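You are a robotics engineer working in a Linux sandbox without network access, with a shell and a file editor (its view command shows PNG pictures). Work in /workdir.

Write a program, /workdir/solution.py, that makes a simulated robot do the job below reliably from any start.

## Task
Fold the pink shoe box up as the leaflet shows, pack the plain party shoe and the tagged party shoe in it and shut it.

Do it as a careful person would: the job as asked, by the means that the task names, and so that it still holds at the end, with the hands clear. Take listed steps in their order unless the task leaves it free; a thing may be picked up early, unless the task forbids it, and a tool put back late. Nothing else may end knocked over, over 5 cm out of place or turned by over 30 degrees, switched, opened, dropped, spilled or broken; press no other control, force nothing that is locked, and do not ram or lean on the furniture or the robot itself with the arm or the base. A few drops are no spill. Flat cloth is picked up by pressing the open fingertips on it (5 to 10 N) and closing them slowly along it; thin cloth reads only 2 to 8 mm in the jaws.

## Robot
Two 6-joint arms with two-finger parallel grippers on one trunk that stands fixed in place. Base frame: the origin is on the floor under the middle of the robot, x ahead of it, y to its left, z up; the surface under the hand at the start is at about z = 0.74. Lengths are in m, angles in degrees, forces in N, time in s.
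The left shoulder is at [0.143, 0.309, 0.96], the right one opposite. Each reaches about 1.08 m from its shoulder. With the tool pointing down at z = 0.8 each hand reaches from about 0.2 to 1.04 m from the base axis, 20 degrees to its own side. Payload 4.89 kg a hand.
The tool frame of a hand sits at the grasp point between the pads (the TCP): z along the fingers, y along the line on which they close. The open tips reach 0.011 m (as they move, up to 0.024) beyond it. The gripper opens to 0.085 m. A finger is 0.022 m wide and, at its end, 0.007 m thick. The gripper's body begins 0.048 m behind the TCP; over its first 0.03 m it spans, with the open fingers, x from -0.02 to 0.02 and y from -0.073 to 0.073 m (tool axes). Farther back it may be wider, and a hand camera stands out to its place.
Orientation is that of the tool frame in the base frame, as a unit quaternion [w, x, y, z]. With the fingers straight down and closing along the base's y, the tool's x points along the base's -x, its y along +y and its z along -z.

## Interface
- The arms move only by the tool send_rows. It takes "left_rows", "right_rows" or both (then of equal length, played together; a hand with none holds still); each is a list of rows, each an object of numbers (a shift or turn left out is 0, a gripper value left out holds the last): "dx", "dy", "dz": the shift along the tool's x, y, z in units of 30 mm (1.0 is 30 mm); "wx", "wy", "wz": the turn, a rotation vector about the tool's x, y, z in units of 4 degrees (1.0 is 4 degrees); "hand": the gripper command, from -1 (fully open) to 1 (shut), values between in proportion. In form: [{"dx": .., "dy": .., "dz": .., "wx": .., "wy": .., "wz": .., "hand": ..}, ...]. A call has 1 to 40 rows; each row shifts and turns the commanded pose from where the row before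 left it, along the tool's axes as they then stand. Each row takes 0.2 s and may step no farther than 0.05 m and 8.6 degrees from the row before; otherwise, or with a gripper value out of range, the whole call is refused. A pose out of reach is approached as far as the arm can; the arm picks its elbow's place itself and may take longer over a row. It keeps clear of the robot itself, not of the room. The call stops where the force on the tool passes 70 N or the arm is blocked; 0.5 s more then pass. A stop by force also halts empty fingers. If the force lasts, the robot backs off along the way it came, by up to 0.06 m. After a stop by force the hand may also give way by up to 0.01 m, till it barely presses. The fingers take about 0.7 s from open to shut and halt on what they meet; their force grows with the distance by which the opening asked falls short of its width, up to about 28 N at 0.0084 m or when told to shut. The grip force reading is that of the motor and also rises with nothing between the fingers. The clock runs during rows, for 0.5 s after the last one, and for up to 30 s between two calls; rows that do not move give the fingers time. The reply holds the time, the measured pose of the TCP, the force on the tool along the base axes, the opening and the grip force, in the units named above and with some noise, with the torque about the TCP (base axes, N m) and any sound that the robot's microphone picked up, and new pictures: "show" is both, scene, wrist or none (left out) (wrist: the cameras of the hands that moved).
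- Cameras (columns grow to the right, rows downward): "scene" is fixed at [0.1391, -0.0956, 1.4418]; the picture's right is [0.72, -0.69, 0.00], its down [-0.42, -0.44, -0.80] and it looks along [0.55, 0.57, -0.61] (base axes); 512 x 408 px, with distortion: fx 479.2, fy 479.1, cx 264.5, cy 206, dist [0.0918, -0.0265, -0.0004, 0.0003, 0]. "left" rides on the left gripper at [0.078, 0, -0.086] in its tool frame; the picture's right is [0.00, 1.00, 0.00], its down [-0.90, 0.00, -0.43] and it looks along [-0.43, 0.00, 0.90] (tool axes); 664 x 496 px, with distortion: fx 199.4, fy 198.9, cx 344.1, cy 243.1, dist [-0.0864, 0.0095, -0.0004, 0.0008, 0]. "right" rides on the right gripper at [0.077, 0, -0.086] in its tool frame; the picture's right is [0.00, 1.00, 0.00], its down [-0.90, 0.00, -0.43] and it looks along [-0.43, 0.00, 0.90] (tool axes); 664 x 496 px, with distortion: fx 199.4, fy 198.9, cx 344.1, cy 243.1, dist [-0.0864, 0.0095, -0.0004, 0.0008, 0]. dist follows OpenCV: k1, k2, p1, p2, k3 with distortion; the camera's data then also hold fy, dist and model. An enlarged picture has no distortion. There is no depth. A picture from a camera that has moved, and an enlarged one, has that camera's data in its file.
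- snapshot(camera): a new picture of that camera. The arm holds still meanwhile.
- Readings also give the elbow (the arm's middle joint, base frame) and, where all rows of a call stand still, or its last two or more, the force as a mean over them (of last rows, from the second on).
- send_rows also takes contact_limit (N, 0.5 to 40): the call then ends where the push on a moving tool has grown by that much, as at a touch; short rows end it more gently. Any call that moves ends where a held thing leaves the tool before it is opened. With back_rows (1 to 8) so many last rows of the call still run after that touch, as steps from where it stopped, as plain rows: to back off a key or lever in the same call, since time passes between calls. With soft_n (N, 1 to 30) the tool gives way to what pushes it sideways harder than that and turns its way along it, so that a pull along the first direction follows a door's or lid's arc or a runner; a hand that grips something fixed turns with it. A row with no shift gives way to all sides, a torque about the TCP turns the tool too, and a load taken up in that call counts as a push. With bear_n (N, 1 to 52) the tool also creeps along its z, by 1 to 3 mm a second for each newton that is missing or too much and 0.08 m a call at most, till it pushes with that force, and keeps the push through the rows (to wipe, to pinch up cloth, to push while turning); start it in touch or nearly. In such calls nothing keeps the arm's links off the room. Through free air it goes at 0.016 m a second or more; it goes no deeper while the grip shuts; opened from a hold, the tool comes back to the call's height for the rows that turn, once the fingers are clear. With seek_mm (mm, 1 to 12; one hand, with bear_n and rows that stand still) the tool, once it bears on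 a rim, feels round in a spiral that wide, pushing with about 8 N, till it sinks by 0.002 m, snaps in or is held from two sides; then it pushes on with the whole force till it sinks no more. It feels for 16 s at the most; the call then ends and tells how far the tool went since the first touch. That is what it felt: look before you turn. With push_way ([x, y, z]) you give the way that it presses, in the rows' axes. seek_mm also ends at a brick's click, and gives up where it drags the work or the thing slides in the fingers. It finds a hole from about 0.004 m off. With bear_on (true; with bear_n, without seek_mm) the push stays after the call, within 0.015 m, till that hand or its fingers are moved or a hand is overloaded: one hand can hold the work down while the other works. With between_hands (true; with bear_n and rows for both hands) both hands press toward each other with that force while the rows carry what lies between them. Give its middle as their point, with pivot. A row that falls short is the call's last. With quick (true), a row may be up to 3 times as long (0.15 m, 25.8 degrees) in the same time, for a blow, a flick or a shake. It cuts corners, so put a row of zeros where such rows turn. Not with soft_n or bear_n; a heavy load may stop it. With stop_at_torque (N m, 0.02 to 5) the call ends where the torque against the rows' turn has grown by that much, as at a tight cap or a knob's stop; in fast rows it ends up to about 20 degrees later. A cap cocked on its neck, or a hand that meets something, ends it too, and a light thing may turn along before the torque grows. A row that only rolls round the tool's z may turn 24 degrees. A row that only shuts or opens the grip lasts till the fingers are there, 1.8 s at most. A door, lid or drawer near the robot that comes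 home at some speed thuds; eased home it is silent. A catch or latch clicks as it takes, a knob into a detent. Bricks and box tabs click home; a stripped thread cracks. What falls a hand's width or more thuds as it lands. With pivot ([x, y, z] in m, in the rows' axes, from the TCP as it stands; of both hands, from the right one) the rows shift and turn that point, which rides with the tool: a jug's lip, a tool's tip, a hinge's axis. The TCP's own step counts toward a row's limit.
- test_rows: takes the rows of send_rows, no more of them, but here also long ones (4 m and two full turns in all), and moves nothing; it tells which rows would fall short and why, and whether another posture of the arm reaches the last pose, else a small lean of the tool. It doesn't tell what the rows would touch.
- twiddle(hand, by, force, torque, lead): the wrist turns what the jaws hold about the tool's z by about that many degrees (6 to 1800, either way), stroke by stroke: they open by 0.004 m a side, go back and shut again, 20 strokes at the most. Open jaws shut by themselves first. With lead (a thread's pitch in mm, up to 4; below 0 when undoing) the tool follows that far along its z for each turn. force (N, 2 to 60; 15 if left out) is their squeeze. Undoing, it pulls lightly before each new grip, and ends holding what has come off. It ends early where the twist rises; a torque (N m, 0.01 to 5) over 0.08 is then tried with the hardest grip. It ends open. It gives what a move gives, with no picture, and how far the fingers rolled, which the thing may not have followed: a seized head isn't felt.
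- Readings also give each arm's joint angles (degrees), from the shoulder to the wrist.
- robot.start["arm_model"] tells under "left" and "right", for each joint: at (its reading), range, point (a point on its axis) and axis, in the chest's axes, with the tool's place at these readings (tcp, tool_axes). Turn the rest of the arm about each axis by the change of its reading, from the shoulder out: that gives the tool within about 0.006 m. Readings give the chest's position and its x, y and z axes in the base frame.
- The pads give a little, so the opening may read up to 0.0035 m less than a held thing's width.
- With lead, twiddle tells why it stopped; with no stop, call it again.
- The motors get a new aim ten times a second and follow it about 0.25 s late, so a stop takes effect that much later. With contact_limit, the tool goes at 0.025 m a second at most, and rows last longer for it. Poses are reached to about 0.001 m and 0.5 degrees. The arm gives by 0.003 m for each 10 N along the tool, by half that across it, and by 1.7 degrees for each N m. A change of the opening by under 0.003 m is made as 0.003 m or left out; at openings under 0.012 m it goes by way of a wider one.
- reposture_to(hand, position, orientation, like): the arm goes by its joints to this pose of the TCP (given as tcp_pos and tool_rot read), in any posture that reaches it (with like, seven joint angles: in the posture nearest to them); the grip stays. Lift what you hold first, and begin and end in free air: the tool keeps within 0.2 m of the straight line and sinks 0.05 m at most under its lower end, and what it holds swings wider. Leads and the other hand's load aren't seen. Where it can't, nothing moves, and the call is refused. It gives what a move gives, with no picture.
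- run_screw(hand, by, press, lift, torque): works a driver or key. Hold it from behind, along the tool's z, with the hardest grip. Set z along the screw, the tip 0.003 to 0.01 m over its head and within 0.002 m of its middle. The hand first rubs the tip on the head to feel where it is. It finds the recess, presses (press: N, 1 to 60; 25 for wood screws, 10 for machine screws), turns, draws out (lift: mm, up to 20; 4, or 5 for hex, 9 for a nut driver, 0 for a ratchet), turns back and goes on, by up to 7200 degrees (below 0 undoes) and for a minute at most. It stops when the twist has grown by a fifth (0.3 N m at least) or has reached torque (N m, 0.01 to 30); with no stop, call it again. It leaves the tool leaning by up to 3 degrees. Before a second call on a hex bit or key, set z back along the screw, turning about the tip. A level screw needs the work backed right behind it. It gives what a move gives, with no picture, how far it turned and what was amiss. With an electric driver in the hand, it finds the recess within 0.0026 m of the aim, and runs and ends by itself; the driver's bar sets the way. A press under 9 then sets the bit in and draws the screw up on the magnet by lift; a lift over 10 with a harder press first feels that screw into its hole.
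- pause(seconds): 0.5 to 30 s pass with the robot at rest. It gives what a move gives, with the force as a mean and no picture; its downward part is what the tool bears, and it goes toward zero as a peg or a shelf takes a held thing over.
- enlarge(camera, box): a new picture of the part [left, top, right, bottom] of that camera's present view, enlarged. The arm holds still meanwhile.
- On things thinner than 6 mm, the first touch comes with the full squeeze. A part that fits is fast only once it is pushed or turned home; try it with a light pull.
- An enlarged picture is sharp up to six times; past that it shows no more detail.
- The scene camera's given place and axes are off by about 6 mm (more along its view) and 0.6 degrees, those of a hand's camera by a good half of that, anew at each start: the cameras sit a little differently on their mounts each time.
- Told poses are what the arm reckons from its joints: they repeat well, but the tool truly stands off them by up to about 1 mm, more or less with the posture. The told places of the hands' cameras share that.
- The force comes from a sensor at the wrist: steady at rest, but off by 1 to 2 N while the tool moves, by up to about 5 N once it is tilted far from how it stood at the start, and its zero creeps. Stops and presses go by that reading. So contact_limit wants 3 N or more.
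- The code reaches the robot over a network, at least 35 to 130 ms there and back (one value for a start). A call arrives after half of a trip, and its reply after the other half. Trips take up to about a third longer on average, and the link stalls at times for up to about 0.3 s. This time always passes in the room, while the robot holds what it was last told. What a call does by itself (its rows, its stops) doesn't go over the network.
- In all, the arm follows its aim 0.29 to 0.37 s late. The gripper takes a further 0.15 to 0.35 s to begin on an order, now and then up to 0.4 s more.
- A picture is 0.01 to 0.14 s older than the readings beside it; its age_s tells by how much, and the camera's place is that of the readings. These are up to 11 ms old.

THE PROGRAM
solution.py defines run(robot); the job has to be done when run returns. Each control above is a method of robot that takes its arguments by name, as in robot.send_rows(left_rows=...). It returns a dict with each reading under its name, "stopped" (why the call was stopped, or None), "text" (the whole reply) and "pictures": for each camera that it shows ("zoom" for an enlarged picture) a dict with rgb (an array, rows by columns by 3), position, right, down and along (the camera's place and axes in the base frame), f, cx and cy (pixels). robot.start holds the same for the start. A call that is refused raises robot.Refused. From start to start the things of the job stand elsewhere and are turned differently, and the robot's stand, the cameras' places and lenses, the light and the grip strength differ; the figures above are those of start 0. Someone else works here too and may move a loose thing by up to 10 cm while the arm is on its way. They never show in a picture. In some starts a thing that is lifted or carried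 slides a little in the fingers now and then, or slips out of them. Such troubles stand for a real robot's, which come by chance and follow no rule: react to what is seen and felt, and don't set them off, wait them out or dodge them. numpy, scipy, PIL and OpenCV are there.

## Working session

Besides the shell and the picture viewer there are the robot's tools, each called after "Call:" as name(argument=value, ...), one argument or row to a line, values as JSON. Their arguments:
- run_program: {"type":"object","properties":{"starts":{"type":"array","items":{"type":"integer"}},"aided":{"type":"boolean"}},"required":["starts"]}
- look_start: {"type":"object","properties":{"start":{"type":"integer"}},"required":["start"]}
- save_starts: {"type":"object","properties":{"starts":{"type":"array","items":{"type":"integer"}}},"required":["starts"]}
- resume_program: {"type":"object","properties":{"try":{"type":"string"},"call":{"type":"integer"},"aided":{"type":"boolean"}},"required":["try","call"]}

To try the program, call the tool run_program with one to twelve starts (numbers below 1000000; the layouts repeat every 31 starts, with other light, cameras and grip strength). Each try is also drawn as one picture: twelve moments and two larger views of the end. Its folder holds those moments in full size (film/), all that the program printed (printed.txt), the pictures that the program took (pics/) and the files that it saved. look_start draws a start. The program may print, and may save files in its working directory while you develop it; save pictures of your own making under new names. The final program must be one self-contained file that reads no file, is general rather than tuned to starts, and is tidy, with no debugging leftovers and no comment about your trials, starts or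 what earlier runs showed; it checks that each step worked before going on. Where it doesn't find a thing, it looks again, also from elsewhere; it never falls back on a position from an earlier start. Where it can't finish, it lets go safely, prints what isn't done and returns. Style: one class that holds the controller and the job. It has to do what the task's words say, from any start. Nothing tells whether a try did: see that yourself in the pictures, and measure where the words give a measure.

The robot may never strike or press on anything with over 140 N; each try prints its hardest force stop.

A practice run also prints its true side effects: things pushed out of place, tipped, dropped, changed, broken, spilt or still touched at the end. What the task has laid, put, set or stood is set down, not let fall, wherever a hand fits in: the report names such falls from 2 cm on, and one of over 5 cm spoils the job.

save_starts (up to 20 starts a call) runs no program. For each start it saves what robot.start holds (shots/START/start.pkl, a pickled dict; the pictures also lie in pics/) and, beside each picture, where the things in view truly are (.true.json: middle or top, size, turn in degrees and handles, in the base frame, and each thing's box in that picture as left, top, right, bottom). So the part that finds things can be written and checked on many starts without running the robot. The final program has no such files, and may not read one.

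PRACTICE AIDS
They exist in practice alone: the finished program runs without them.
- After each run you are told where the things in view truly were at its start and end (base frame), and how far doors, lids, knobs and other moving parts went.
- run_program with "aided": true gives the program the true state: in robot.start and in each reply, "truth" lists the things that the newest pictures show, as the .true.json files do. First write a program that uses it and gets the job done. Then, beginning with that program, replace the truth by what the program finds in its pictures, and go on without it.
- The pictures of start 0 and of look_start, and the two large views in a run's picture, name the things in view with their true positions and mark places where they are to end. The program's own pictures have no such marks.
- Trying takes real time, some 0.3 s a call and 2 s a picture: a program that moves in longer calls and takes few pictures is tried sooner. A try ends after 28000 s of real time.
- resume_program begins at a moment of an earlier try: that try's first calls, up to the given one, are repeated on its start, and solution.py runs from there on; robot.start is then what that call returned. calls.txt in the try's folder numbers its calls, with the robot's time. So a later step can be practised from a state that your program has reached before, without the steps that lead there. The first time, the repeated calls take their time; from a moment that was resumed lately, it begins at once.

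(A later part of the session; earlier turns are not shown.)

```bash
cd /workdir/dev; cat core.py
```

```text
"""Folds the shoe box from its flat blank, packs both shoes and shuts it.

Lengths are in mm, angles in degrees. The box frame has u from the front wall toward the lid, v to the left and z up
from the table; a side is 1 for left and -1 for right.
"""
import re
from contextlib import suppress
from itertools import product

import cv2
import numpy as np
from scipy.spatial.transform import Rotation

HAND = {1: 'left', -1: 'right'}
HANDS = tuple(HAND.values())
U, V, Z = np.eye(3)
TABLE = 740.0
PLACE = ('x', 'y', 'angle')
LID_HINGE = np.array([70.5, 0, 64.3])
FLAPS, EARS_OUT, LID, TUCK = (-70, 70, -241, 241), (-132, 135, -185, 185), (132, 250, -150, 150), (250, 323, -92, 92)


def vec(*x):
    return np.array(x, float)


def unit(v):
    return np.asarray(v, float) / np.linalg.norm(v)


def sin(a):
    return np.sin(np.radians(a))


def cos(a):
    return np.cos(np.radians(a))


def wrap(a):
    return (a + 180) % 360 - 180


def turn(axis, degrees):
    return cv2.Rodrigues(unit(axis) * np.radians(degrees))[0]


def tool(lean_u=0.0, lean_v=0.0, camera=180.0):
    """Axes of a tool that points down, its back end leaning toward +u and +v, its camera toward an azimuth."""
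    axes = turn(Z, camera) @ np.diag([1, -1, -1])
    lean = np.hypot(lean_u, lean_v)
    return turn(vec(-lean_v, lean_u, 0), lean) @ axes if lean else axes


def swing(first, last, count):
    """Orientations from one to another on which the camera never faces ahead, where the wrist has its stop."""
    ends = []
    for axes in (first, last):
        across = np.cross(-Z, axes[:, 2])
        lean = across * np.arctan2(np.linalg.norm(across), -axes[2, 2]) / max(np.linalg.norm(across), 1e-9)
        x = Rotation.from_rotvec(-lean).apply(axes[:, 0])
        ends.append([*lean, np.arctan2(x[1], x[0]) % (2 * np.pi)])
    way = np.linspace(*ends, count + 1)
    return Rotation.from_rotvec(way[:, :3]) * Rotation.from_rotvec(way[:, 3:] * Z) * Rotation.from_rotvec(np.pi * U)


def place_of(state):
    return vec(*(state[key] for key in PLACE))


def finger_reach(gap):
    """How far the fingertips reach beyond the TCP at an opening."""
    return np.sqrt(57.5 ** 2 - (gap / 2 - 5.7) ** 2) - 33.3


def at_box(place):
    """Whether a shoe's place in the box frame is in, on or close by the box."""
    return abs(place[1]) < 170 and place[0] < 70


class Halted(RuntimeError):
    """A move ended before its goal."""


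#CLASS
class Core:
    def __init__(self, robot):
        self.robot = robot
        self.now = robot.start
        self.aim, self.clicks = {}, 0
        self.gap = {h: min(85.0, self.width(h)) for h in HANDS}
        for h in HANDS:
            self.resync(h)
        self.state = dict.fromkeys(PLACE + tuple(PANELS), 0.0)
        self.loose, self.busy = set(), set()
        self.shoulders = {side: 1000 * np.add(self.now['arm_model'][h]['point'][0], self.now['chest position'])
                          for side, h in HAND.items()}
        self.table = dict(left=np.inf, right=-np.inf, origin=self.origin, axes=self.axes)
        self.shoes, self.packed = {}, None
        self.greys = {h: [] for h in HANDS}

    # Moving the hands

    @property
    def origin(self):
        return vec(self.state['x'], self.state['y'], TABLE)

    @property
    def axes(self):
        return turn(Z, self.state['angle'])

    def measured(self, h):
        w, x, y, z = self.now[h + '_tool_rot']
        return 1000 * np.array(self.now[h + '_tcp_pos']), Rotation.from_quat([x, y, z, w]).as_matrix()

    def resync(self, h):
        self.aim[h] = self.measured(h)

    def width(self, h):
        return 1000 * self.now[h + '_gripper_width']

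    def tip(self, h):
        p, axes = self.measured(h)
        return self.axes.T @ (p + axes[:, 2] * finger_reach(self.width(h)) - self.origin)

    def force(self, h):
        return self.axes.T @ np.array(self.now[h + '_force'])

    def pose(self, tip, axes, gap=0.0):
        """The TCP pose that puts the point between the fingertips at a place in the box frame."""
        axes = self.axes @ axes
        return self.origin + self.axes @ np.asarray(tip, float) - axes[:, 2] * finger_reach(gap), axes, gap

    def strain(self, side, pose):
        """By how much a wrist is too far from its shoulder, too near to it or to the other one, and too far out.

        Beyond the table's left edge is a wall, and beyond its right edge a bench with things on it.
        """
        p, axes, _ = pose
        centre, across = (p - 242 * axes[:, 2] - self.shoulders[s] for s in (side, -side))
        radius = max(np.hypot(*centre[:2]), 134)
        aside = turn(Z, np.degrees(np.arctan2(centre[1], centre[0]) + side * np.arcsin(134 / radius))) @ V
        wrist = centre + 100 * unit(np.cross(aside, axes[:, 2])) + 134 * side * aside
        _, v, z = (self.shoulders[side] + wrist - self.table['origin']) @ self.table['axes']
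        out = max(v + 76 - self.table['left'], min(self.table['right'] - 150 - v, 215 - z))
        return np.maximum((np.linalg.norm(wrist) - 785, 310 - radius, 325 - np.hypot(*across[:2]), out), 0)

    def easiest(self, side, *ways):
        """Of several places of the fingertips, each with the tool's axes, the first that strains the arm least."""
        tip, axes = min(ways, key=lambda way: self.strain(side, self.pose(*way)).sum())
        return vec(*tip), axes

    def viewpoint(self, side, tip, axes):
        """A pose to take a picture from, shifted as far as the arm's reach demands."""
        p, axes, gap = pose = self.pose(tip, axes)
        far, near, across, _ = self.strain(side, pose)
        own, other = (unit((p - self.shoulders[s]) * (1, 1, 0)) for s in (side, -side))
        return p + (near - far) * own + 1.3 * across * other, axes, gap

    def rows(self, paths, step, spin):
        """The rows for each hand, and for each row the number of the pose that it heads for."""
        at = {h: self.aim[h] + (self.gap[h],) for h in paths}
        rows, heads = {h: [] for h in paths}, []
        for i, goal in enumerate(dict(zip(paths, poses)) for poses in zip(*paths.values())):
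            count = max(1, *(int(np.ceil(np.linalg.norm(goal[h][0] - at[h][0]) / step - 1e-6)) for h in paths))
            while True:
                turns = {h: swing(at[h][1], goal[h][1], count) for h in paths}
                largest = max(np.degrees((r[:-1].inv() * r[1:]).magnitude().max()) for r in turns.values())
                if largest <= spin:
                    break
                count = int(np.ceil(count * largest / spin))
            for h, r in turns.items():
                shifts = r[:-1].inv().apply((goal[h][0] - at[h][0]) / count / 30)
                twists = (r[:-1].inv() * r[1:]).as_rotvec(degrees=True) / 4
                hands = np.clip(1 - 2 * np.linspace(at[h][2], goal[h][2], count + 1)[1:] / 85, -1, 1)
                rows[h] += [dict(zip(('dx', 'dy', 'dz', 'wx', 'wy', 'wz', 'hand'), values))
                            for values in np.column_stack([shifts, twists, hands]).tolist()]
            at = goal
            heads += [i] * count
        return rows, heads

    def move(self, paths, step=30.0, spin=8.0, wait=0, retries=4, strict=True, **options):
        """Play a pose or a list of poses for each hand; a strict move that ends early raises Halted.

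        Card that slides between the fingers makes the robot stop as if a load had slipped out, and the move goes on.
        """
        paths = {h: p if isinstance(p, list) else [p] for h, p in paths.items()}
        count = max(map(len, paths.values()))
        paths = {h: p + p[-1:] * (count - len(p)) for h, p in paths.items()}
        rows, heads = self.rows(paths, step, spin)
        for h, p in paths.items():
            rows[h] += [{}] * wait
            self.aim[h], self.gap[h] = p[-1][:2], p[-1][2]
        for i in range(0, len(heads) + wait, 40):
            self.now = self.robot.send_rows(**{h + '_rows': r[i:i + 40] for h, r in rows.items()}, **options)
            self.clicks += self.now['text'].count('click')
            stop = self.now['stopped'] or ''
            if stop or 'short by' in self.now['text']:
                row = re.search(r'row (\d+)', stop)
                head = heads[min(i + int(row.group(1)) - 1, len(heads) - 1)] if row else 0
                for h, p in paths.items():
                    self.resync(h)
                    self.gap[h] = p[head][2]
                if retries and 'left the tool' in stop:
                    rest = {h: p[head:] for h, p in paths.items()}
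                    return self.move(rest, step, spin, wait, retries - 1, strict, **options)
                if strict:
                    raise Halted(stop or 'a pose is out of reach')
                return

    def grip(self, h, gap, wait=2):
        self.move({h: self.aim[h] + (gap,)}, wait=wait)

    def shift(self, h, by, **options):
        """Shift a hand that may be pressing on something, and take its aim anew in free air."""
        self.move({h: (self.aim[h][0] + self.axes @ by, self.aim[h][1], self.gap[h])}, strict=False, **options)
        self.resync(h)
        self.busy.discard(h)

    def dwell(self, seconds):
        self.now = self.robot.pause(seconds=seconds)

    def bear(self, h, newtons, seconds, stay=False):
        """Push straight down with a force."""
        for _ in range(4):
            self.now = self.robot.send_rows(**{h + '_rows': [{}] * round(5 * seconds)}, bear_n=newtons, bear_on=stay,
                                            push_way=(self.aim[h][1].T @ -Z).tolist())
            self.clicks += self.now['text'].count('click')
            self.resync(h)
            if 'left the tool' not in (self.now['stopped'] or ''):
                break

    def press(self, h, tip, axes, newtons):
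        """Set the fingertips on a flat part of the card and leave them pressing there."""
        self.move({h: self.pose(tip + 30 * Z, axes)}, step=25, wait=1)
        self.resync(h)
        self.move({h: self.pose(tip + 8 * Z, axes)}, step=25)
        self.bear(h, newtons, 1.6, stay=True)
        self.busy.add(h)

    def lookout(self, side):
        """The pose from which a hand's camera overlooks the box."""
        return self.viewpoint(side, (-10 - 25 * side, 170 * side, 275), tool(-18 - 4 * side))

    def park(self, *sides):
        self.move({HAND[s]: self.lookout(s) for s in sides}, wait=2, strict=False)
        for s in sides:
            self.resync(HAND[s])
            self.busy.discard(HAND[s])

    def retreat(self):
        """Let go of the card and draw both hands back along their fingers, last the one that holds the box down."""
        for h in sorted(HANDS, key=lambda h: h in self.busy):
            self.resync(h)
            if self.tip(h)[2] < 240:
                p, axes = self.aim[h]
                gap = self.width(h) + 14 * (self.width(h) > 1)
                self.move({h: (p - 3 * axes[:, 2], axes, min(gap, 85))}, wait=3, strict=False)
                self.shift(h, -110 * axes[:, 2] @ self.axes)
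                self.shift(h, max(0, 275 - self.tip(h)[2]) * Z)
        self.park(1, -1)
```

```bash
cd /workdir/dev; sed -n 1,420p steps.py
```

```text
#CLASS
class Steps(Vision):
    # Handling the card

    def approach(self, hover):
        """Take hands to their hover poses; begin anew where the box has been moved meanwhile."""
        for _ in range(3):
            paths = hover()
            self.move(paths, wait=2)
            state = self.locate([self.snap(h) for h in HANDS if h not in self.busy])
            if state and np.abs(place_of(state) - place_of(self.state)).max() < 7:
                return
            self.park(*(side for side, h in HAND.items() if h in paths))
            self.look()
        self.move(hover())

    def hold(self, h, spot, axes, above):
        """Come from above a spot of the card, press on it, and check that the box lies where it was seen."""
        self.approach(lambda: {h: self.pose(spot + above, axes)})
        self.press(h, spot, axes, 40)
        if len(self.busy) < 2:
            self.look()
        if np.linalg.norm(self.tip(h) - spot) > 20:
            raise Halted('the box has been moved')

    def attempt(self, step, *arguments):
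        try:
            step(*arguments)
        except Halted:
            self.retreat()

    def achieve(self, step, done, failure):
        """Do a step, and again while its check fails."""
        for _ in range(3):
            self.attempt(step)
            if done():
                return
        raise RuntimeError(failure)

    def expect(self, angles):
        self.state.update(angles)
        self.loose.update(angles)

    def stands(self, name, least):
        self.look(name)
        return self.state[name] >= least

    def against(self, point, normal, axes):
        """The pose in which the shut fingertips touch the card, from the normal's side, at a point of its middle."""
        stand = 1.3 + 11 * abs(normal @ axes[:, 0]) + 5.5 * abs(normal @ axes[:, 1])
        return self.pose(point + stand * normal, axes)

    def push_arc(self, hinge, out, up, radius, angles, axes):
        """Poses that push a flap, which lies along out and folds toward up, through the angles."""
        return [self.against(hinge + radius * (cos(a) * out + sin(a) * up), sin(a) * out - cos(a) * up, axes)
                for a in angles]

    def hook_arc(self, hinge, out, length, depth, angles, axes):
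        """Poses that fold a flap up with a finger that leans outward and reaches so far under its free edge."""
        slope = np.degrees(np.arctan2(-axes[2, 2], -axes[:, 2] @ out)) + 7
        poses = []
        for a in angles:
            b = max(a, slope)
            edge = hinge + length * (cos(a) * out + sin(a) * Z)
            under = min(depth, (edge[2] - 8) / sin(b))
            poses.append(self.against(edge - under * (cos(b) * out + sin(b) * Z), sin(b) * out - cos(b) * Z, axes))
        return poses

    def lift_edge(self, h, hinge, out, length, axes, newtons, angle):
        """Lift the free edge of a flat flap by the friction of an upright finger that is pushed against it."""
        def at(r, z):
            return self.pose(hinge + (r + 11) * out + z * Z, axes)
        for newtons in (newtons, newtons + 3, newtons + 5):
            self.move({h: [at(length + 9, 40), at(length + 9, 7)]}, step=25, wait=2)
            rest = self.force(h)
            self.move({h: at(length + 9, -4)}, step=2, strict=False, contact_limit=3)
            low, reach = self.tip(h)[2] - 0.5 if self.now['stopped'] else 1, length - newtons / 5
            if low > 9:
                raise Halted('something lies beside a flap')
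            self.move({h: at(length + 9, low)})
            for _ in range(4):
                self.move({h: at(reach, low)}, step=2, wait=2)
                push = (self.force(h) - rest) @ out
                if push > newtons - 1.5:
                    break
                reach -= min(4, (newtons - push) / 3)
            centre = (self.tip(h) - hinge) @ out - 11 - length
            rise = np.r_[1:4, 4:10:1.5, 10:angle + 1:2.5]
            self.move({h: [at(centre + (reach - centre) * cos(a), low + (reach - centre) * sin(a)) for a in rise]})
            self.dwell(3)
            load = self.force(h); self.ang('lifted')
            self.move({h: at(length + 14, 0.9 * length * sin(angle))}, step=10, wait=5)
            self.resync(h)
            print(f'lifted {push:.1f} {load - self.force(h)} centre {centre:.1f} low {low:.1f}')
            if np.linalg.norm(load - self.force(h)) > 0.8:
                return

    def on_front(self, lean=0.0):
        """The tip's place and the tool's axes for the left hand on the front wall; over shoes it takes only the rim."""
        tilt = turn(V, np.clip(self.state['front'], 75, 90) - 90 + lean)
        return vec(-69, 35, 1.3) + (32 if self.packed is None else 48) * tilt @ Z, tilt @ tool(0, 0, 90)

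    def pinch_front(self, lean=0.0):
        """Pinch the front wall with the left hand, and so lean it in by an angle."""
        for _ in range(3):
            (seen, _), (tip, axes), gap = self.on_front(), self.on_front(lean), 35 + lean
            self.approach(lambda: {'left': self.pose(seen - 90 * axes[:, 2], axes, gap)})
            self.move({'left': self.pose(seen, axes, gap)}, step=20)
            self.move({'left': self.pose(tip, axes)}, wait=3)
            if 1 < self.width('left') < 6:
                return tip, axes
            self.let_go(tip, axes)
            self.park(1)
            self.look()
        raise RuntimeError('the front wall cannot be gripped')

    def let_go(self, tip, axes, gap=26):
        self.move({'left': self.pose(tip, axes, gap)}, wait=3)
        self.move({'left': self.pose(tip - 70 * axes[:, 2], axes, gap)})

    def slide(self, goal):
        """Slide the box by its front wall; one that is loose and too near to the shoulder is first leaned in."""
        near = self.strain(1, self.pose(*self.on_front()))[1] > 10
        lean = 106 - min(self.state['front'], 90) if near and 'front' in self.loose else 0
        self.pinch_front(lean)
        paths = {h: [] for h in HANDS}
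        for *place, lean in np.linspace([*place_of(self.state), lean], [*goal, 0], 9):
            self.state.update(zip(PLACE, place))
            tip, axes = self.on_front(lean)
            paths['left'].append(self.pose(tip + Z, axes))
            paths['right'].append(self.lookout(-1))
        self.move(paths, step=16, wait=2, strict=False)
        self.let_go(tip, axes)
        self.park(1, -1)

    def room(self, box, zones, places):
        """How far the middle lines of shoes at the places keep from the zones (u, u, v, v) of the box at x, y, angle."""
        zones, (x, y, _, heading, _) = np.reshape(zones, (-1, 2, 2)), np.reshape(places, (-1, 5)).T
        along = vec(-62, -20, 20, 58)[:, None]
        points = np.dstack([x + along * cos(heading), y + along * sin(heading)])
        local = ((points - box[:2]) @ turn(Z, box[2])[:2, :2])[:, :, None]
        beyond = np.maximum(zones[..., 0] - local, local - zones[..., 1])
        return (np.linalg.norm(np.maximum(beyond, 0), axis=-1) + np.minimum(beyond.max(-1), 0)).min(0)

    def arrange(self, goal, zones, extremes, left=400, right=220, depth=320):
        """Slide the box toward a goal, so that the zones are free of shoes and the extremes within reach.

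        Each extreme is a side, a place for that hand's fingertips and the tool's two leans. The box's middle keeps
        the distances given from the table's left and right edge, and no more than depth from its front edge.
        """
        table, views = self.table, self.look()
        extremes = [(side, tip, tool(*leans)) for side, tip, *leans in extremes]
        for side in self.shoes:
            self.spot_shoe(side, views, 1.45)

        def score(state):
            origin, axes = vec(state['x'], state['y'], TABLE), turn(Z, state['angle'])
            crowding = (38 - self.room(place_of(state), zones, [*self.shoes.values()])).max(0, initial=0)
            strain = np.ravel([self.strain(side, (origin + axes @ (tip - 24 * hand[:, 2]), axes @ hand, 0))
                               for side, tip, hand in extremes])
            u, v, _ = (origin - table['origin']) @ table['axes']
            overhang = np.maximum((table['front'] + 120 - u, u - table['front'] - depth,
                                   v + left - table['left'], table['right'] + right - v), 0)
            bearing = np.mean([np.degrees(np.arctan2(*(origin - p)[1::-1])) for p in self.shoulders.values()])
            away = np.abs(place_of(state) - goal - max(bearing, 0) * Z) / (35, 35, 6)
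            hazard = (crowding @ crowding + strain @ strain) / 50 + overhang @ overhang / 10
            return -away @ np.minimum(away, 4) - hazard
        for _ in range(6):
            starts = ({**self.state, 'angle': self.state['angle'] + a} for a in (0, -20, 20))
            best = max((climb(score, start, dict(x=24, y=24, angle=6), 4) for start in starts), key=score)
            way = np.linspace(place_of(self.state), place_of(best), 5)
            print('arrange', goal, way[0], round(score(self.state), 1), '->', way[-1], round(score(best), 1), self.room(way[-1], zones, [*self.shoes.values()]).min(1, initial=999), 0)
            rooms = {side: self.room(way[-1], zones, place).min(initial=99) for side, place in self.shoes.items()}
            if min(rooms.values(), default=99) < 26:
                self.set_aside(min(rooms, key=rooms.get), zones, way)
            elif score(best) - score(self.state) > 1.5:
                self.attempt(self.slide, way[-1])
            else:
                return
            self.look()

    # Folding the tray

    def front_ways(self, side):
        """How the hand of a side best lifts the front wall's edge and hooks under it, and the other holds the base."""
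        lift = self.easiest(side, *(((-152, side * v, 0), tool(0.5, side * lean)) for v, lean in ((-25, 0), (85, 20))))
        hook = self.easiest(side, *(((-155, side * (30 + a), 30), turn(Z, -side * a) @ tool(-35, 0, 180 + 90 * side))
                                    for a in (0, 15, 30, 45, 55)))
        hold = self.easiest(-side, *(((50, 0.55 * lift[0][1] - side * v, 2.6), tool(0, -side * lean))
                                     for v, lean in ((26, 30), (71, 35), (126, 40))))
        return lift, hook, hold

    def raise_front(self):
        """Lift the front wall's edge, reach under it and bend it over until it stands by itself."""
        def strain(side):
            ways = zip((side, side, -side), self.front_ways(side))
            return sum(self.strain(arm, self.pose(*way)).sum() for arm, way in ways) - 10 * side
        side = min(HAND, key=strain)
        h, ((edge, lifter), (start, hook), (spot, holder)) = HAND[side], self.front_ways(side)
        hinge = vec(-69, start[1], 1.3); print('front', side, edge, start, spot)
        self.hold(HAND[-side], spot, holder, (0, -20 * side, 87))
        self.move({h: self.pose(edge + (0, 25 * side, 90), lifter)})
        if self.state['front'] < 15:
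            self.lift_edge(h, edge + 83 * U, -U, 63, lifter, 18, 50)
        self.move({h: [self.pose(start, hook), self.pose(start + (10, 0, -22), hook)]})
        self.move({h: self.hook_arc(hinge, -U, 63, 15, range(10, 131, 10), hook)}, step=7)
        self.move({h: self.push_arc(hinge, -U, Z, 50, (140, 150, 160), hook)}, step=5)
        self.dwell(12); self.say('front bent'); self.ang()
        self.expect({'front': 88, 'left front ear': -27, 'right front ear': -27})
        self.move({h: [*self.push_arc(hinge, -U, Z, 50, (140, 120, 100, 80, 70), hook),
                       self.pose(start + (50, 0, 70), hook)]}, step=12)
        self.shift(HAND[-side], vec(0, -40 * side, 100))
        self.park(1, -1)

    def raise_back(self):
        """Bring the right hand under the lid, and with it bend the back wall over until it stands by itself."""
        under = tool(4, -51, 120)

        def behind(angle, v=-58, radius=218, axes=under):
            return self.push_arc(vec(69, v, 1.3), U, Z, radius, [angle], axes)[0]
        if self.state['back'] < 35:
            tip, axes = self.pinch_front()
            self.move({'right': [self.pose((120, -130, 190), tool(0, -35, 150)), self.pose((285, -140, 150), under)]})
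            pivot, tilts = vec(-67, 238, 0), [turn(U, -24 * k) @ turn(V, -5 * k) for k in np.linspace(0, 1, 5)]
            roll = [self.pose(pivot + tilt @ (tip - pivot), tilt @ axes) for tilt in tilts]
            self.move({'left': roll}, step=8, wait=1); self.heights()
            self.move({'right': [self.pose((285, -115, 80), under), self.pose((285, -57, 40), under)]}, step=20); self.heights()
            self.move({'left': roll[::-1]}, step=8); self.heights()
            self.let_go(tip, axes, 56)
            spot, holder = self.easiest(1, *(((-15, -20, 2.6), tool(-20, lean)) for lean in (0, 15, 28)))
            self.move({'left': self.pose(spot + 97 * Z, holder)})
            self.press('left', spot, holder, 35)
            self.move({'right': [behind(a) for a in range(20, 106, 5)]}, step=20)
            self.dwell(4)
            self.move({'right': [behind(a) for a in range(100, 39, -10)]}, step=25)
            self.shift('left', 110 * Z)
        else:
            angle = min(self.state['back'] - 15, 45)
            self.move({'right': [self.pose((130, -260, 230), tool(0, -35, 150)), self.pose((270, -190, 170), under),
                                 behind(angle, -130), behind(angle)]})
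        self.move({'left': self.pose((-10, 205, 100), tool(-25, 10, 135))})
        self.press('left', vec(-10, 205, 2.6), tool(-25, 10, 135), 35)
        sweep = [behind(a, 28 * k - 58, min(218, 52 + 7 * (138 - a)), tool(4 + 11 * k, 31 * k - 51, 120))
                 for a in range(48, 139, 10) for k in [np.interp(a, (88, 138), (0, 1))]]
        self.move({'right': sweep[:-2]}, step=20)
        self.move({'right': sweep[-2:]}, step=8)
        self.move({'right': [behind(a, -30, 52, tool(15, -20, 120)) for a in (145, 152, 160, 168)]}, step=4)
        self.dwell(12); self.say('back bent'); self.ang('back bent')
        self.expect({'back': 92, 'lid': 0, 'left back ear': -35, 'right back ear': -35})
        back = [behind(a, -30, 52, tool(np.interp(a, (85, 140), (45, 15)), -30, 120)) for a in range(150, 79, -10)]
        self.move({'right': back + [self.pose((130, -190, 70), tool(30, -30, 120)),
                                    self.pose((90, -250, 190), tool(0, -30, 150))]}, step=20)
        self.shift('left', 110 * Z)
        self.park(1, -1)

    def face(self, side):
        """Slide the box to where a side wall can be folded."""
        if side < 0:
            self.arrange((640, 0, -46), [FLAPS, EARS_OUT, (-45, 40, -330, -230)],
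                         [(-1, (15, -265, 50), -16, -34), (-1, (-20, -105, 110), -37, 0),
                          (-1, (127, -179, 76), 4, -27), (-1, (-118, -190, 120), -12, -15)])
        else:
            self.arrange((590, -20, -22), [(-70, 70, -112, 241), (-132, 135, 0, 185), (-45, 40, 230, 330)],
                         [(1, (15, 265, 50), -16, 34), (1, (127, 179, 76), 4, 27), (-1, (-4, -40, 36), 0, -15)],
                         left=455)

    def hold_base(self, side):
        """See to it that a hand holds the box down, at a place where the other can fold its wall."""
        if not self.busy:
            self.face(-side)
        if HAND[side] not in self.busy:
            self.hold(HAND[side], vec(-4, side * 40, 2.6), tool(0, side * 15, 180 - 90 * side), (-36, side * 50, 117))

    def leave_base(self, side):
        self.shift(HAND[side], 25 * Z)
        self.shift(HAND[side], vec(-35, side * 40, 95))
        self.park(side)

    def ear_path(self, side, end, angles):
        hinge, poses = vec(end * 69, side * 105, 24), []
        for a in angles:
            if end > 0:
                axes = tool(np.interp(a, (-30, 60), (4, -23)), side * np.interp(a, (40, 110), (27, 15)),
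                            180 - side * np.interp(a, (40, 100), (90, 0)))
                radius = np.interp(a, (40, 90), (60, 46))
            else:
                axes = tool(np.interp(a, (70, 130), (-12, 5)), side * 15)
                radius = np.interp(a, (0, 70), (54, 46))
            poses += self.push_arc(hinge, side * V, -end * U, radius, [a], axes)
        return poses

    def fold_ear(self, side, end, name):
        """Bend an ear so far in that it springs back to the line of the side wall."""
        self.hold_base(-side)
        h, out, up, ahead = HAND[side], side * self.axes @ V, 75 * Z, self.axes @ U
        path = self.ear_path(side, end, range(-50 - 10 * (end > 0), 161, 10))
        p, axes, _ = path[0]
        self.move({h: [(p + 1.6 * up + 65 * out - 50 * (end + 1) * ahead, axes, 0), (p + 0.7 * up + 55 * out, axes, 0),
                       (p + 25 * out, axes, 0), path[0]]})
        self.move({h: path}, step=12)
        self.dwell(10); self.say('ear')
        self.expect({name: 88})
        back = self.ear_path(side, end, range(150, 89, -10))
        p, axes, _ = back[-1]
        self.move({h: back + [(p + 28 * out, axes, 0), (p + 45 * out + up - 20 * ahead, axes, 0)]}, step=15)
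        self.park(side)

    def roll_path(self, side):
        """Poses in which one finger stands a side wall up and rolls it over while the other comes to lie behind it."""
        out, poses = side * V, []

        def way(angle):
            return cos(angle) * out + sin(angle) * Z

        def add(point, facing, lean, slant, gap=0, behind=None):
            axes, across, normal = turn(U, -side * lean) @ tool(-slant), way(-lean), way(facing - 90)
            finger = point + slant * U + normal * (1.3 + 11 * abs(normal @ axes[:, 0]) + 2.5 * abs(normal @ across))
            if behind:
                gap = (109.6 + behind - finger @ out) / cos(lean) - 3.5
            poses.append(self.pose(finger + (3.5 + gap / 2) * across, axes, gap))
        for outer, top, inner, radius, *hand in (
                (0, 0, 40, 27, 35, 15), (6, 5, 48, 26, 35, 15), (18, 8, 52, 26, 35, 15), (32, 8, 54, 26, 33, 20),
                (46, 8, 54, 27, 30, 26, 10), (60, 8, 54, 28, 27, 32, 25), (75, 8, 54, 29, 24, 37, 40),
                (90, 10, 55, 31, 20, 37, 55), (90, 30, 55, 33, 20, 37, 50), (90, 48, 56, 35, 18, 37, 0, 12),
                (90, 65, 57, 37, 13, 37, 0, 9), (90, 78, 60, 39, 7, 37, 0, 6), (90, 86, 68, 40, 2, 37, 0, 4),
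                (90, 88, 79, 40, 0, 37, 0, 2)):
            facing = outer + top + inner
            crease = 108.3 * out + 1.3 * Z + 63.2 * way(outer) + 6.7 * way(outer + top)
            add(crease + radius * way(facing), facing, *hand)
        return poses

    def fold_side(self, side):
        """Stand a side wall up, roll it over the ears and press it down until its tabs click."""
        h, lifter, astride = HAND[side], tool(camera=270), tool(-37)
        self.hold_base(-side)
        self.move({h: self.pose((-4, side * 250, 110), lifter)})
        self.lift_edge(h, vec(-4, side * 177, 0), side * V, 61.2, lifter, 15, 68); self.ang('rest')
        path = self.roll_path(side)
        axes = self.axes.T @ path[0][1]
        self.move({h: [self.pose((15, side * 265, 50), axes), self.pose((15, side * 245, 14), axes), path[0]]}, step=15)
        self.move({h: path[1:8]}, step=10)
        self.move({h: path[8:]}, step=5); self.ang('rolled')
        self.move({h: self.pose((37, side * 105, 26), astride, 14)}, wait=2)
        self.leave_base(-side)
        self.busy.add(h)
        self.clicks = 0
        self.expect({f'{h} {part}': 90 for part in ('outer', 'top', 'inner')})
        for gap, newtons in ((7.5, 40), (4.5, 50), (7.5, 52), (1, 52)):
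            self.grip(h, gap)
            self.bear(h, newtons, 4); self.say(f'pressed {self.clicks}', [h]); self.ang()
            if self.clicks:
                break
        else:
            self.hold_base(-side)
        self.move({h: self.pose(self.tip(h) + 3 * Z, astride, 26)}, wait=3)
        self.move({h: self.pose((-20, side * 105, 110), astride, 26)})
        self.park(side)

    def locked(self, h):
        """Whether a side wall stands rolled over; from then on it holds the ears and the other walls square."""
        parts = [f'{h} {part}' for part in ('outer', 'top', 'inner')]
        self.state.update(dict.fromkeys(parts, 90))
        if self.stands(parts[0], 80):
            fixed = ['front', 'back', f'{h} front ear', f'{h} back ear', *parts]
            self.state.update(dict.fromkeys(fixed, 90))
            self.loose -= set(fixed)
            return True
        self.expect(dict.fromkeys(parts, self.state[parts[0]]))
        self.look(*parts)
        return False

    def build_side(self, side):
        h = HAND[side]
        for end, name in ((1, h + ' back ear'), (-1, h + ' front ear')):
            self.achieve(lambda: self.fold_ear(side, end, name), lambda: self.stands(name, 50),
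                         f'the {name} does not stay in')
        self.achieve(lambda: self.fold_side(side), lambda: self.locked(h), f'the {h} wall is not locked')
        if self.busy:
            self.leave_base(-side)

    # Packing the shoes

    def holding(self, place, hand, gap=0.0, back=0.0):
        """The pose of a hand, with the axes given in the shoe's own, that holds by its waist a shoe at a place."""
        place = vec(*place)
        shoe = turn(Z, place[3]) @ turn(V, place[4])
        axes = shoe @ hand
        return self.pose(place[:3] + shoe @ vec(-8, 0, 18) - back * axes[:, 2], axes, 46)[:2] + (gap,)

    def stance(self, side, place):
        """The least lean toward the heel, and cant, with which an arm reaches a shoe and then the box."""
        def cost(lean, cant):
            poses = (self.holding(place, tool(-lean, -cant)),
                     self.holding(place + (0, 0, 50, 0, 0), tool(-lean, -cant), back=60),
                     self.holding((-20, 0, 84, -90 * side, 0), tool(-lean)))
            return abs(lean - place[4]) + 2 * cant + np.max([self.strain(side, pose) for pose in poses], 0).sum()
        return min(product(range(15, 50, 5), range(0, 25, 5)), key=lambda angles: cost(*angles))

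    def shoe_in_box(self, views):
        """The place of a shoe, other than the one packed before, that is in the box or on a side wall, or None."""
        level, leaning = product((-16, 0, 16), [2.6], [0]), product((-60, -45, -30, 30, 45, 60), [35], (-25, 25))
        places = [(u, v, z, heading, pitch) for v, z, pitch in (*level, *leaning)
                  for u, heading in product(range(-40, 41, 8), (-105, -90, -75, 75, 90, 105))]
        place = self.find_shoe(views, self.in_base(places), 0.8)
        return None if place is None else self.in_box(place)

    def seated(self, place, least):
        """Whether a shoe stands lengthwise on the floor of the box, at least so far toward its back."""
        return place is not None and place[0] > least and (np.abs(np.abs(place[1:]) - (0, 2.6, 90, 0)) < (22, 3, 20, 9)).all()

    def make_room(self):
        self.arrange((620, 0, -42), [(-80, 230, -170, 170)],
                     [(-1, (-29, -8, 100), 0, -15), (1, (-25, 235, 58), -40, 0)])

    def stray_shoe(self):
        """The place of a shoe that lies in, on or against the box, as seen from four sides, or None."""
        views = self.look()
        for side, h in HAND.items():
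            self.move({h: self.viewpoint(side, (-45, side * 50, 215), tool(-20))}, wait=2, strict=False)
            views.append(self.snap(h))
```

```bash
cd /workdir/dev; sed -n 420,730p steps.py
```

```text
            views.append(self.snap(h))
            self.park(side)
        places = [(u, v, z, heading, pitch)
                  for u, v, heading in product(range(-90, 51, 14), range(-168, 169, 14), range(0, 360, 20))
                  for z, pitch in ((2, 0), (35, -25), (35, 25), (48, -38), (48, 38), (66, 0))]
        place = self.find_shoe(views, self.in_base(places), 0.9)
        return None if place is None else self.in_box(place)

    def seek_shoe(self, side):
        """Look for a shoe on its side of the table, from several places if need be; draw the box away if it is near."""
        h, views = HAND[side], []
        for u, v, lean in ((130, 270, 25), (-20, 260, 10), (200, 230, 10)):
            self.move({h: self.viewpoint(side, (u, side * v, 275), tool(-lean))}, wait=2, strict=False)
            views.append(self.snap(h))
            found = self.spot_shoe(side, views, 1.2)
            if found is not None:
                if (np.abs(self.in_box(found)[:2]) > (260, 195)).any():
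                    return self.in_box(found)
                break
        self.park(side)
        stray = self.stray_shoe()
        if stray is not None and (found is None or stray[2] > 12):
            return stray
        if found is None:
            raise RuntimeError('a shoe cannot be found')
        self.make_room()
        return self.in_box(self.shoes[side])

    def hover_over(self, side, place):
        """Hover over a shoe and check that it is still there; returns its place and the stance."""
        lean, cant = self.stance(side, place); print('stance', lean, cant)
        way = [self.holding(place + (0, 0, 50, 0, 0), tool(-lean, -cant), 80, back) for back in (130, 60)]
        self.move({HAND[side]: way}, wait=2, strict=False)
        if place[2] > 1:
            return place, lean, cant
        seen = self.find_shoe([self.snap(HAND[side])], self.in_base([place]), 1.3)
        if seen is None or np.abs(wrap(self.in_box(seen) - place)).max() > 15:
            raise Halted('a shoe is not where it was seen')
        return self.in_box(seen), lean, cant

    def lower(self, h, way, hand):
        """Lower the shoe by feel along a way; tells whether it came to the way's end."""
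        path = [self.holding(place, hand) for place in way]
        self.move({h: path}, step=8, wait=1, retries=0, strict=False, contact_limit=6); self.say('down', [h])
        return self.measured(h)[0][2] < path[-1][0][2] + 10

    def put_in(self, side, u, height, hand):
        """Dip the shoe's toe into the box and bring it up to the far wall, then lower the heel.

        A shoe that sits too far forward in the fingers so pushes the box along under itself.
        """
        h, heading = HAND[side], -90 * side
        self.state = self.locate([self.snap(HAND[-side])]) or self.state
        dip = [(u, side * v, z, heading, 18) for v, z in ((35, 90), (35, 56), (-17, 52))]
        self.move({h: self.holding(dip[0], hand)}, retries=0)
        if self.lower(h, dip[1:], hand):
            reached = self.in_base(dip)[-1]
            self.state = self.locate([self.snap(HAND[-side])]) or self.state
            v = self.in_box(reached)[1]
            self.lower(h, [(u, v + side * dv, z, heading, 0) for dv, z in ((5, 35), (15, 2.6 + height))], hand)

    def fetch(self, side, place, lean, cant):
        """Grip a shoe by its waist and lift it; tells whether it is so far off that only its heel is held."""
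        h, gap, hand = HAND[side], 56 if place[2] > 1 else 80, tool(-lean, -cant)
        remote = self.strain(side, self.holding(place, hand))[0] > 20
        spot = place - 42 * remote * vec(cos(place[3]), sin(place[3]), 0, 0, 0)
        self.move({h: self.holding(spot, hand, gap, 45)}, wait=3 * (gap < 80))
        self.move({h: self.holding(spot, hand, gap)}, step=8, contact_limit=10)
        self.move({h: self.holding(spot, hand)}, wait=4); self.say('fetched', [h])
        if not 30 < self.width(h) < 54 or (place[2] < 1 and abs(self.slip(h, place)) > 25):
            raise Halted('a shoe is not gripped by its waist')
        self.move({h: self.holding(spot + (0, 0, 88 if at_box(spot) else 12, 0, 0), hand)}, retries=0)
        return remote

    def leave_shoe(self, h):
        self.grip(h, max(54, self.width(h) + 9), 3)
        self.shift(h, 42 * Z, step=15)
        self.shift(h, 46 * Z - 10 * U, step=15)

    def put_down(self, h, way, hand):
        """Carry a shoe along a way and set it on the table at the way's end."""
        self.move({h: [self.holding(place, hand) for place in way]}, step=20, retries=0)
        self.lower(h, [(*way[-1][:2], -2, *way[-1][3:])], hand)

    def stow(self, side, place, u, height):
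        """Carry a shoe round the lid's wing, across the side wall and down into the box.

        A shoe that can be reached only by its heel, or that stays on top of the box, is set down beside it.
        """
        place, lean, cant = self.hover_over(side, place)
        h, hand, heading = HAND[side], tool(-lean), -90 * side
        way = [(40, side * 255, 12, 0, 0), (-25, side * 235, 40, 0, 0), (-35, side * 190, 88, heading / 3, 0),
               (-30, side * 100, 88, heading, 0), (min(u, -12), side * 35, 88, heading, 0)]
        if self.fetch(side, place, lean, cant):
            self.put_down(h, way[:1], hand)
        else:
            self.carry(h, [self.holding(step, hand) for step in way[4 * at_box(place):]])
            self.put_in(side, u, height, hand)
            if self.tip(h)[2] > 72:
                self.shift(h, 55 * Z, retries=0)
                self.put_down(h, [vec(*step) + (0, 0, dz, 0, 0) for step, dz in zip(way[3::-1], (40, 40, 40, 20))], hand)
        self.leave_shoe(h)

    def set_aside(self, side, zones, way):
        """Move a shoe to a spot along the table's side edge that the zones do not touch on the box's way."""
        def cost(place):
            room = min(self.room(box, zones, place).min() for box in way)
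            return self.strain(side, self.holding(self.in_box(place), tool(-30))).sum() + 2 * max(60 - room, 0)
        h, table = HAND[side], self.table
        v = table['left'] - 130 if side > 0 else table['right'] + 65
        spot = self.in_box(min((vec(*table['origin'] + table['axes'] @ (u, v, 0), table['angle'], 0)
                                for u in np.arange(table['front'] + 250, table['back'] - 110, 15)), key=cost))
        print('aside', self.shoes[side], self.in_base([spot])[0], cost(self.in_base([spot])[0]))
        try:
            place, lean, cant = self.hover_over(side, self.in_box(self.shoes[side]))
            lean = max(lean, self.stance(side, spot)[0])
            self.fetch(side, place, lean, cant)
            self.put_down(h, [spot + (0, 0, 12, 0, 0)], tool(-lean, -cant))
            self.leave_shoe(h)
        except Halted:
            self.release(h)
        self.spot_shoe(side, [self.snap(h)], 1.2)
        self.park(side)

    def carry(self, h, path):
        self.move({h: path}, step=20, wait=2, retries=0)

    def release(self, h):
        """Open a hand and lift it; a shoe that it still holds is first set down by feel."""
        if self.width(h) > self.gap[h] + 25:
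            self.shift(h, -self.tip(h)[2] * Z, step=8, contact_limit=6)
        self.grip(h, max(56, self.gap[h]))
        self.shift(h, 100 * Z)

    def pack(self, side, u, height):
        place = None
        for _ in range(8):
            try:
                self.stow(side, self.seek_shoe(side) if place is None else place, u, height)
            except Halted:
                self.release(HAND[side])
            self.park(side)
            place = self.shoe_in_box(self.look()); self.shoe_truth()
            if self.seated(place, u - 12):
                self.shoes.pop(side, None)
                return
            if place is not None:
                place = self.stray_shoe()
        raise RuntimeError('a shoe is not in the box')

    def at_back(self):
        """Whether the first shoe stands at the back wall; from then on it is left out of the search for shoes."""
        place = self.shoe_in_box(self.look())
        self.packed = place if self.seated(place, 24) else None
        return self.packed is not None

    def push_back(self):
        """Open the fingers between the front wall and the first shoe, which so slides to the back wall."""
        axes = tool(7, 0, 90)
        self.approach(lambda: {'left': self.pose((-44, 0, 125), tool(0, 0, 90))})
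        self.move({'left': [self.pose((-44, 0, 60), axes), self.pose((-48, 0, 21), axes)]}, step=15, contact_limit=10)
        self.move({'left': [self.pose((gap / 2 - 48, 0, 21 - gap / 15), axes, gap) for gap in range(6, 64, 7)]}, wait=3); self.say('spread')
        self.move({'left': self.pose((-20, 0, 19), axes, 40)}, wait=2)
        self.move({'left': self.pose((-30, 0, 125), tool(0, 0, 90), 40)})
        self.park(1)

    # Shutting the lid

    def fold_tuck(self):
        """Pinch the tuck flap and twist it toward the box."""
        def at(angle, gap=0.0, reach=27, down=0.0, aside=0.0):
            tilt = turn(V, -angle)
            return self.pose(vec(72, aside, 198.8 - down) + reach * tilt @ Z, tilt @ tool(0, 0, 90), gap)
        self.approach(lambda: {'left': self.pose((-10, 170, 250), tool(-10, 5, 120), 60)})
        self.move({'left': [at(8, 60, aside=135), at(8, 60)]})
        self.move({'left': at(8)}, wait=3)
        self.move({'left': [at(a, down=1.5) for a in range(16, 89, 9)]}, spin=5, strict=False)
        self.dwell(12); self.say('tuck')
        self.expect({'tuck': 47})
        self.move({'left': [at(a, down=0.5) for a in range(79, 54, -8)]}, spin=5)
        self.move({'left': at(55, 40)}, wait=3)
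        self.move({'left': at(55, 40, 85)})
        self.park(1)

    def wing_grip(self, side, wing, lid=0.0, gap=0.0, back=0.0):
        """The pose of a hand that pinches a wing of the lid."""
        twist, shut = turn(Z, side * wing), turn(V, -lid)
        axes = twist @ tool(0, side * 25, 180 - 90 * side)
        tip = vec(0, side * 97, 72) + twist @ (side * 38 * V) - back * axes[:, 2]
        return self.pose(LID_HINGE + shut @ tip - np.interp(lid, (0, 15), (0.5, 2)) * Z, shut @ axes, gap)

    def enter_wings(self):
        """Pinch both wings, twist them in and lower the lid by them until they are between the side walls."""
        def both(*poses):
            return {h: [self.wing_grip(side, *pose) for pose in poses] for side, h in HAND.items()}
        self.approach(lambda: {h: self.pose((0, side * 190, 220), tool(0, side * 15, 180 - 60 * side), 50)
                               for side, h in HAND.items()})
        wing, lid = np.mean([self.state[h + ' wing'] for h in HANDS]), self.state['lid']
        self.move(both((wing, lid, 50, 70), (wing, lid, 50)), step=18)
        self.move(both((wing, lid)), wait=3)
        self.expect({'left wing': 50, 'right wing': 50})
        if not all(1 < self.width(h) < 6 for h in HANDS):
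            raise Halted('a wing is not gripped')
        self.move(both(*((wing, a) for a in np.linspace(lid, 0, 6)), *((a,) for a in np.linspace(wing, 95, 6))), spin=5); self.say('wings'); self.ang()
        self.move(both(*((np.interp(a, (30, 45), (95, 90)), a) for a in range(0, 46, 5))), spin=3); self.say('lid'); self.ang()

    def leave_wing(self, side):
        self.move({HAND[side]: self.wing_grip(side, 90, 45, 18)}, wait=3)
        self.move({HAND[side]: self.wing_grip(side, 90, 45, 18, 75)}, step=15)

    def claw(self, lid, tuck, gap, lift=0.0):
        """The pose of the left hand with one fingertip on the tuck flap and the other over the lid."""
        along = turn(V, -lid - tuck) @ Z
        finger = LID_HINGE + turn(V, -lid) @ vec(0, 20, 134.5) + 27 * along + 3.3 * np.cross(V, along) + lift * Z
        return self.pose(finger + (gap / 2 + 2) * turn(V, -31) @ U, tool(-31, 0, 90), gap)

    def lid_push(self, lid, gap, lift=0.0):
        """The pose of the left hand with its far fingertip on the lid."""
        finger = LID_HINGE + turn(V, -lid) @ vec(1.3, 20, 108) + lift * Z
        return self.pose(finger - gap / 2 * turn(V, -31) @ U, tool(-31, 0, 90), gap)

    def enter_tuck(self):
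        """Take the lid over from the wings, back the box with the right hand and steer the flap into it."""
        stop = tool(8, -10, 330)
        self.leave_wing(1)
        self.move({'left': self.pose((-150, 120, 190), tool(-50, 8, 150))}, wait=2)
        self.state.update({'lid': 45, 'left wing': 88, 'right wing': 88})
        self.loose, self.busy = set(), {'right'}
        self.look()
        self.move({'left': [self.pose((-100, 50, 210), tool(-31, 0, 90), 50), self.claw(45, 47, 50, 20)]})
        self.move({'left': self.claw(45, 47, 50)}, step=8, wait=1); self.say('touch')
        self.leave_wing(-1); self.ang('right free')
        self.move({'right': [self.pose((-90, -200, 140), tool(-33, -18, 200)),
                             self.pose((20, -200, 150), tool(0, -8, 270)),
                             *(self.pose(tip, stop) for tip in ((115, -170, 110), (105, -10, 60), (97, -10, 38)))]})
        self.move({'right': self.pose((80, -10, 38), stop)}, step=5); self.say('stop'); self.ang()
        tip_in = ((48, 58, 50), (52, 70, 50), (55, 82, 50))
        curl = ((57, 95, 46), (58, 108, 38), (60, 121, 30))
        sink = ((65, 120, 31), (70, 116, 34))
        for phase in (tip_in, curl, sink):
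            self.move({'left': [self.claw(*angles) for angles in phase]}, step=5, wait=1); self.say('tuck'); self.ang()
        self.move({'left': [self.lid_push(70 + k / 2, 34 + 4 * k) for k in range(1, 6)]}, wait=2); self.say('open'); self.ang()
        self.move({'right': [self.pose((105, -10, 50), stop), self.pose((105, -60, 190), tool(0, -10, 300))]})
        self.park(-1)

    def close_lid(self):
        if self.state['lid'] < 45:
            self.enter_wings()
            self.enter_tuck()
        elif self.state['tuck'] > 75:
            self.approach(lambda: {'left': self.lid_push(60, 54, 30)})
        else:
            raise RuntimeError('the tuck flap is outside the box')
        self.move({'left': [self.lid_push(lid, 54) for lid in (74, 78, 82, 86, 89, 92)]}, step=5); self.say('shut'); self.ang()
        self.dwell(10)
        self.move({'left': self.lid_push(92, 54, 80)}, step=8)

    def is_shut(self):
        """Look across the lid from both sides: it has to lie flat, its flap inside."""
        self.move({h: self.viewpoint(side, (-50, side * 160, 165), tool(-43, side * 20, 180 - 25 * side))
                   for side, h in HAND.items()}, wait=2, strict=False)
        flaps = {'lid': 90, 'tuck': 90, 'left wing': 88, 'right wing': 88}
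        self.expect(flaps)
        views = self.look(*flaps)
        self.park(1, -1); print('excess', [self.excess({**self.state, **flaps}, view) for view in views])
        return min(self.excess({**self.state, **flaps}, view) for view in views) < 12

    # The job

    def walls(self):
        self.achieve(self.raise_front, lambda: self.stands('front', 65), 'the front wall does not stand')
        self.arrange((630, 10, -45), [FLAPS, EARS_OUT, LID, TUCK],
                     [(-1, (285, -140, 150), 4, -51), (-1, (285, -57, 40), 4, -51), (-1, (87, -30, 51), 45, -30),
                      (1, (-15, -20, 100), -20, 28), (1, (-69, 35, 32), 0, 0)], depth=180)
        self.achieve(self.raise_back, lambda: self.stands('back', 80), 'the back wall does not stand')

    def right_side(self):
        self.build_side(-1)

    def left_side(self):
        self.build_side(1)

    def shoes_in(self):
        self.make_room()
        self.pack(1, -5, 0)
        self.achieve(self.push_back, self.at_back, 'the first shoe is not at the back')
        self.pack(-1, -29, 8)

    def shut(self):
        self.arrange((575, -10, -22), [],
                     [(1, (-160, 120, 190), -50, 8), (1, (-88, 97, 112), -70, 0), (1, (35, 0, 198), -91, 0),
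                      (-1, (-105, -150, 130), -45, -10), (-1, (95, -10, 60), 8, -10)], left=430, right=155)
        self.achieve(self.fold_tuck, lambda: self.stands('tuck', 30), 'the tuck flap is not folded')
        self.achieve(self.close_lid, self.is_shut, 'the lid is not shut')

    def work(self):
        stages = [(self.calibrate, 'finding the blank'), (self.walls, 'the front and back walls'),
                  (self.right_side, 'the right wall'), (self.left_side, 'the left wall'),
                  (self.shoes_in, 'packing the shoes'), (self.shut, 'shutting the lid')]
        try:
            while stages:
                stages[0][0]()
                del stages[0]
            print('The box is folded, packed and shut.')
        except (RuntimeError, ValueError, self.robot.Refused) as error:
            print(f'Stopped: {error}. Not done: {", ".join(name for _, name in stages)}.')
            with suppress(RuntimeError, self.robot.Refused):
                self.retreat()
```

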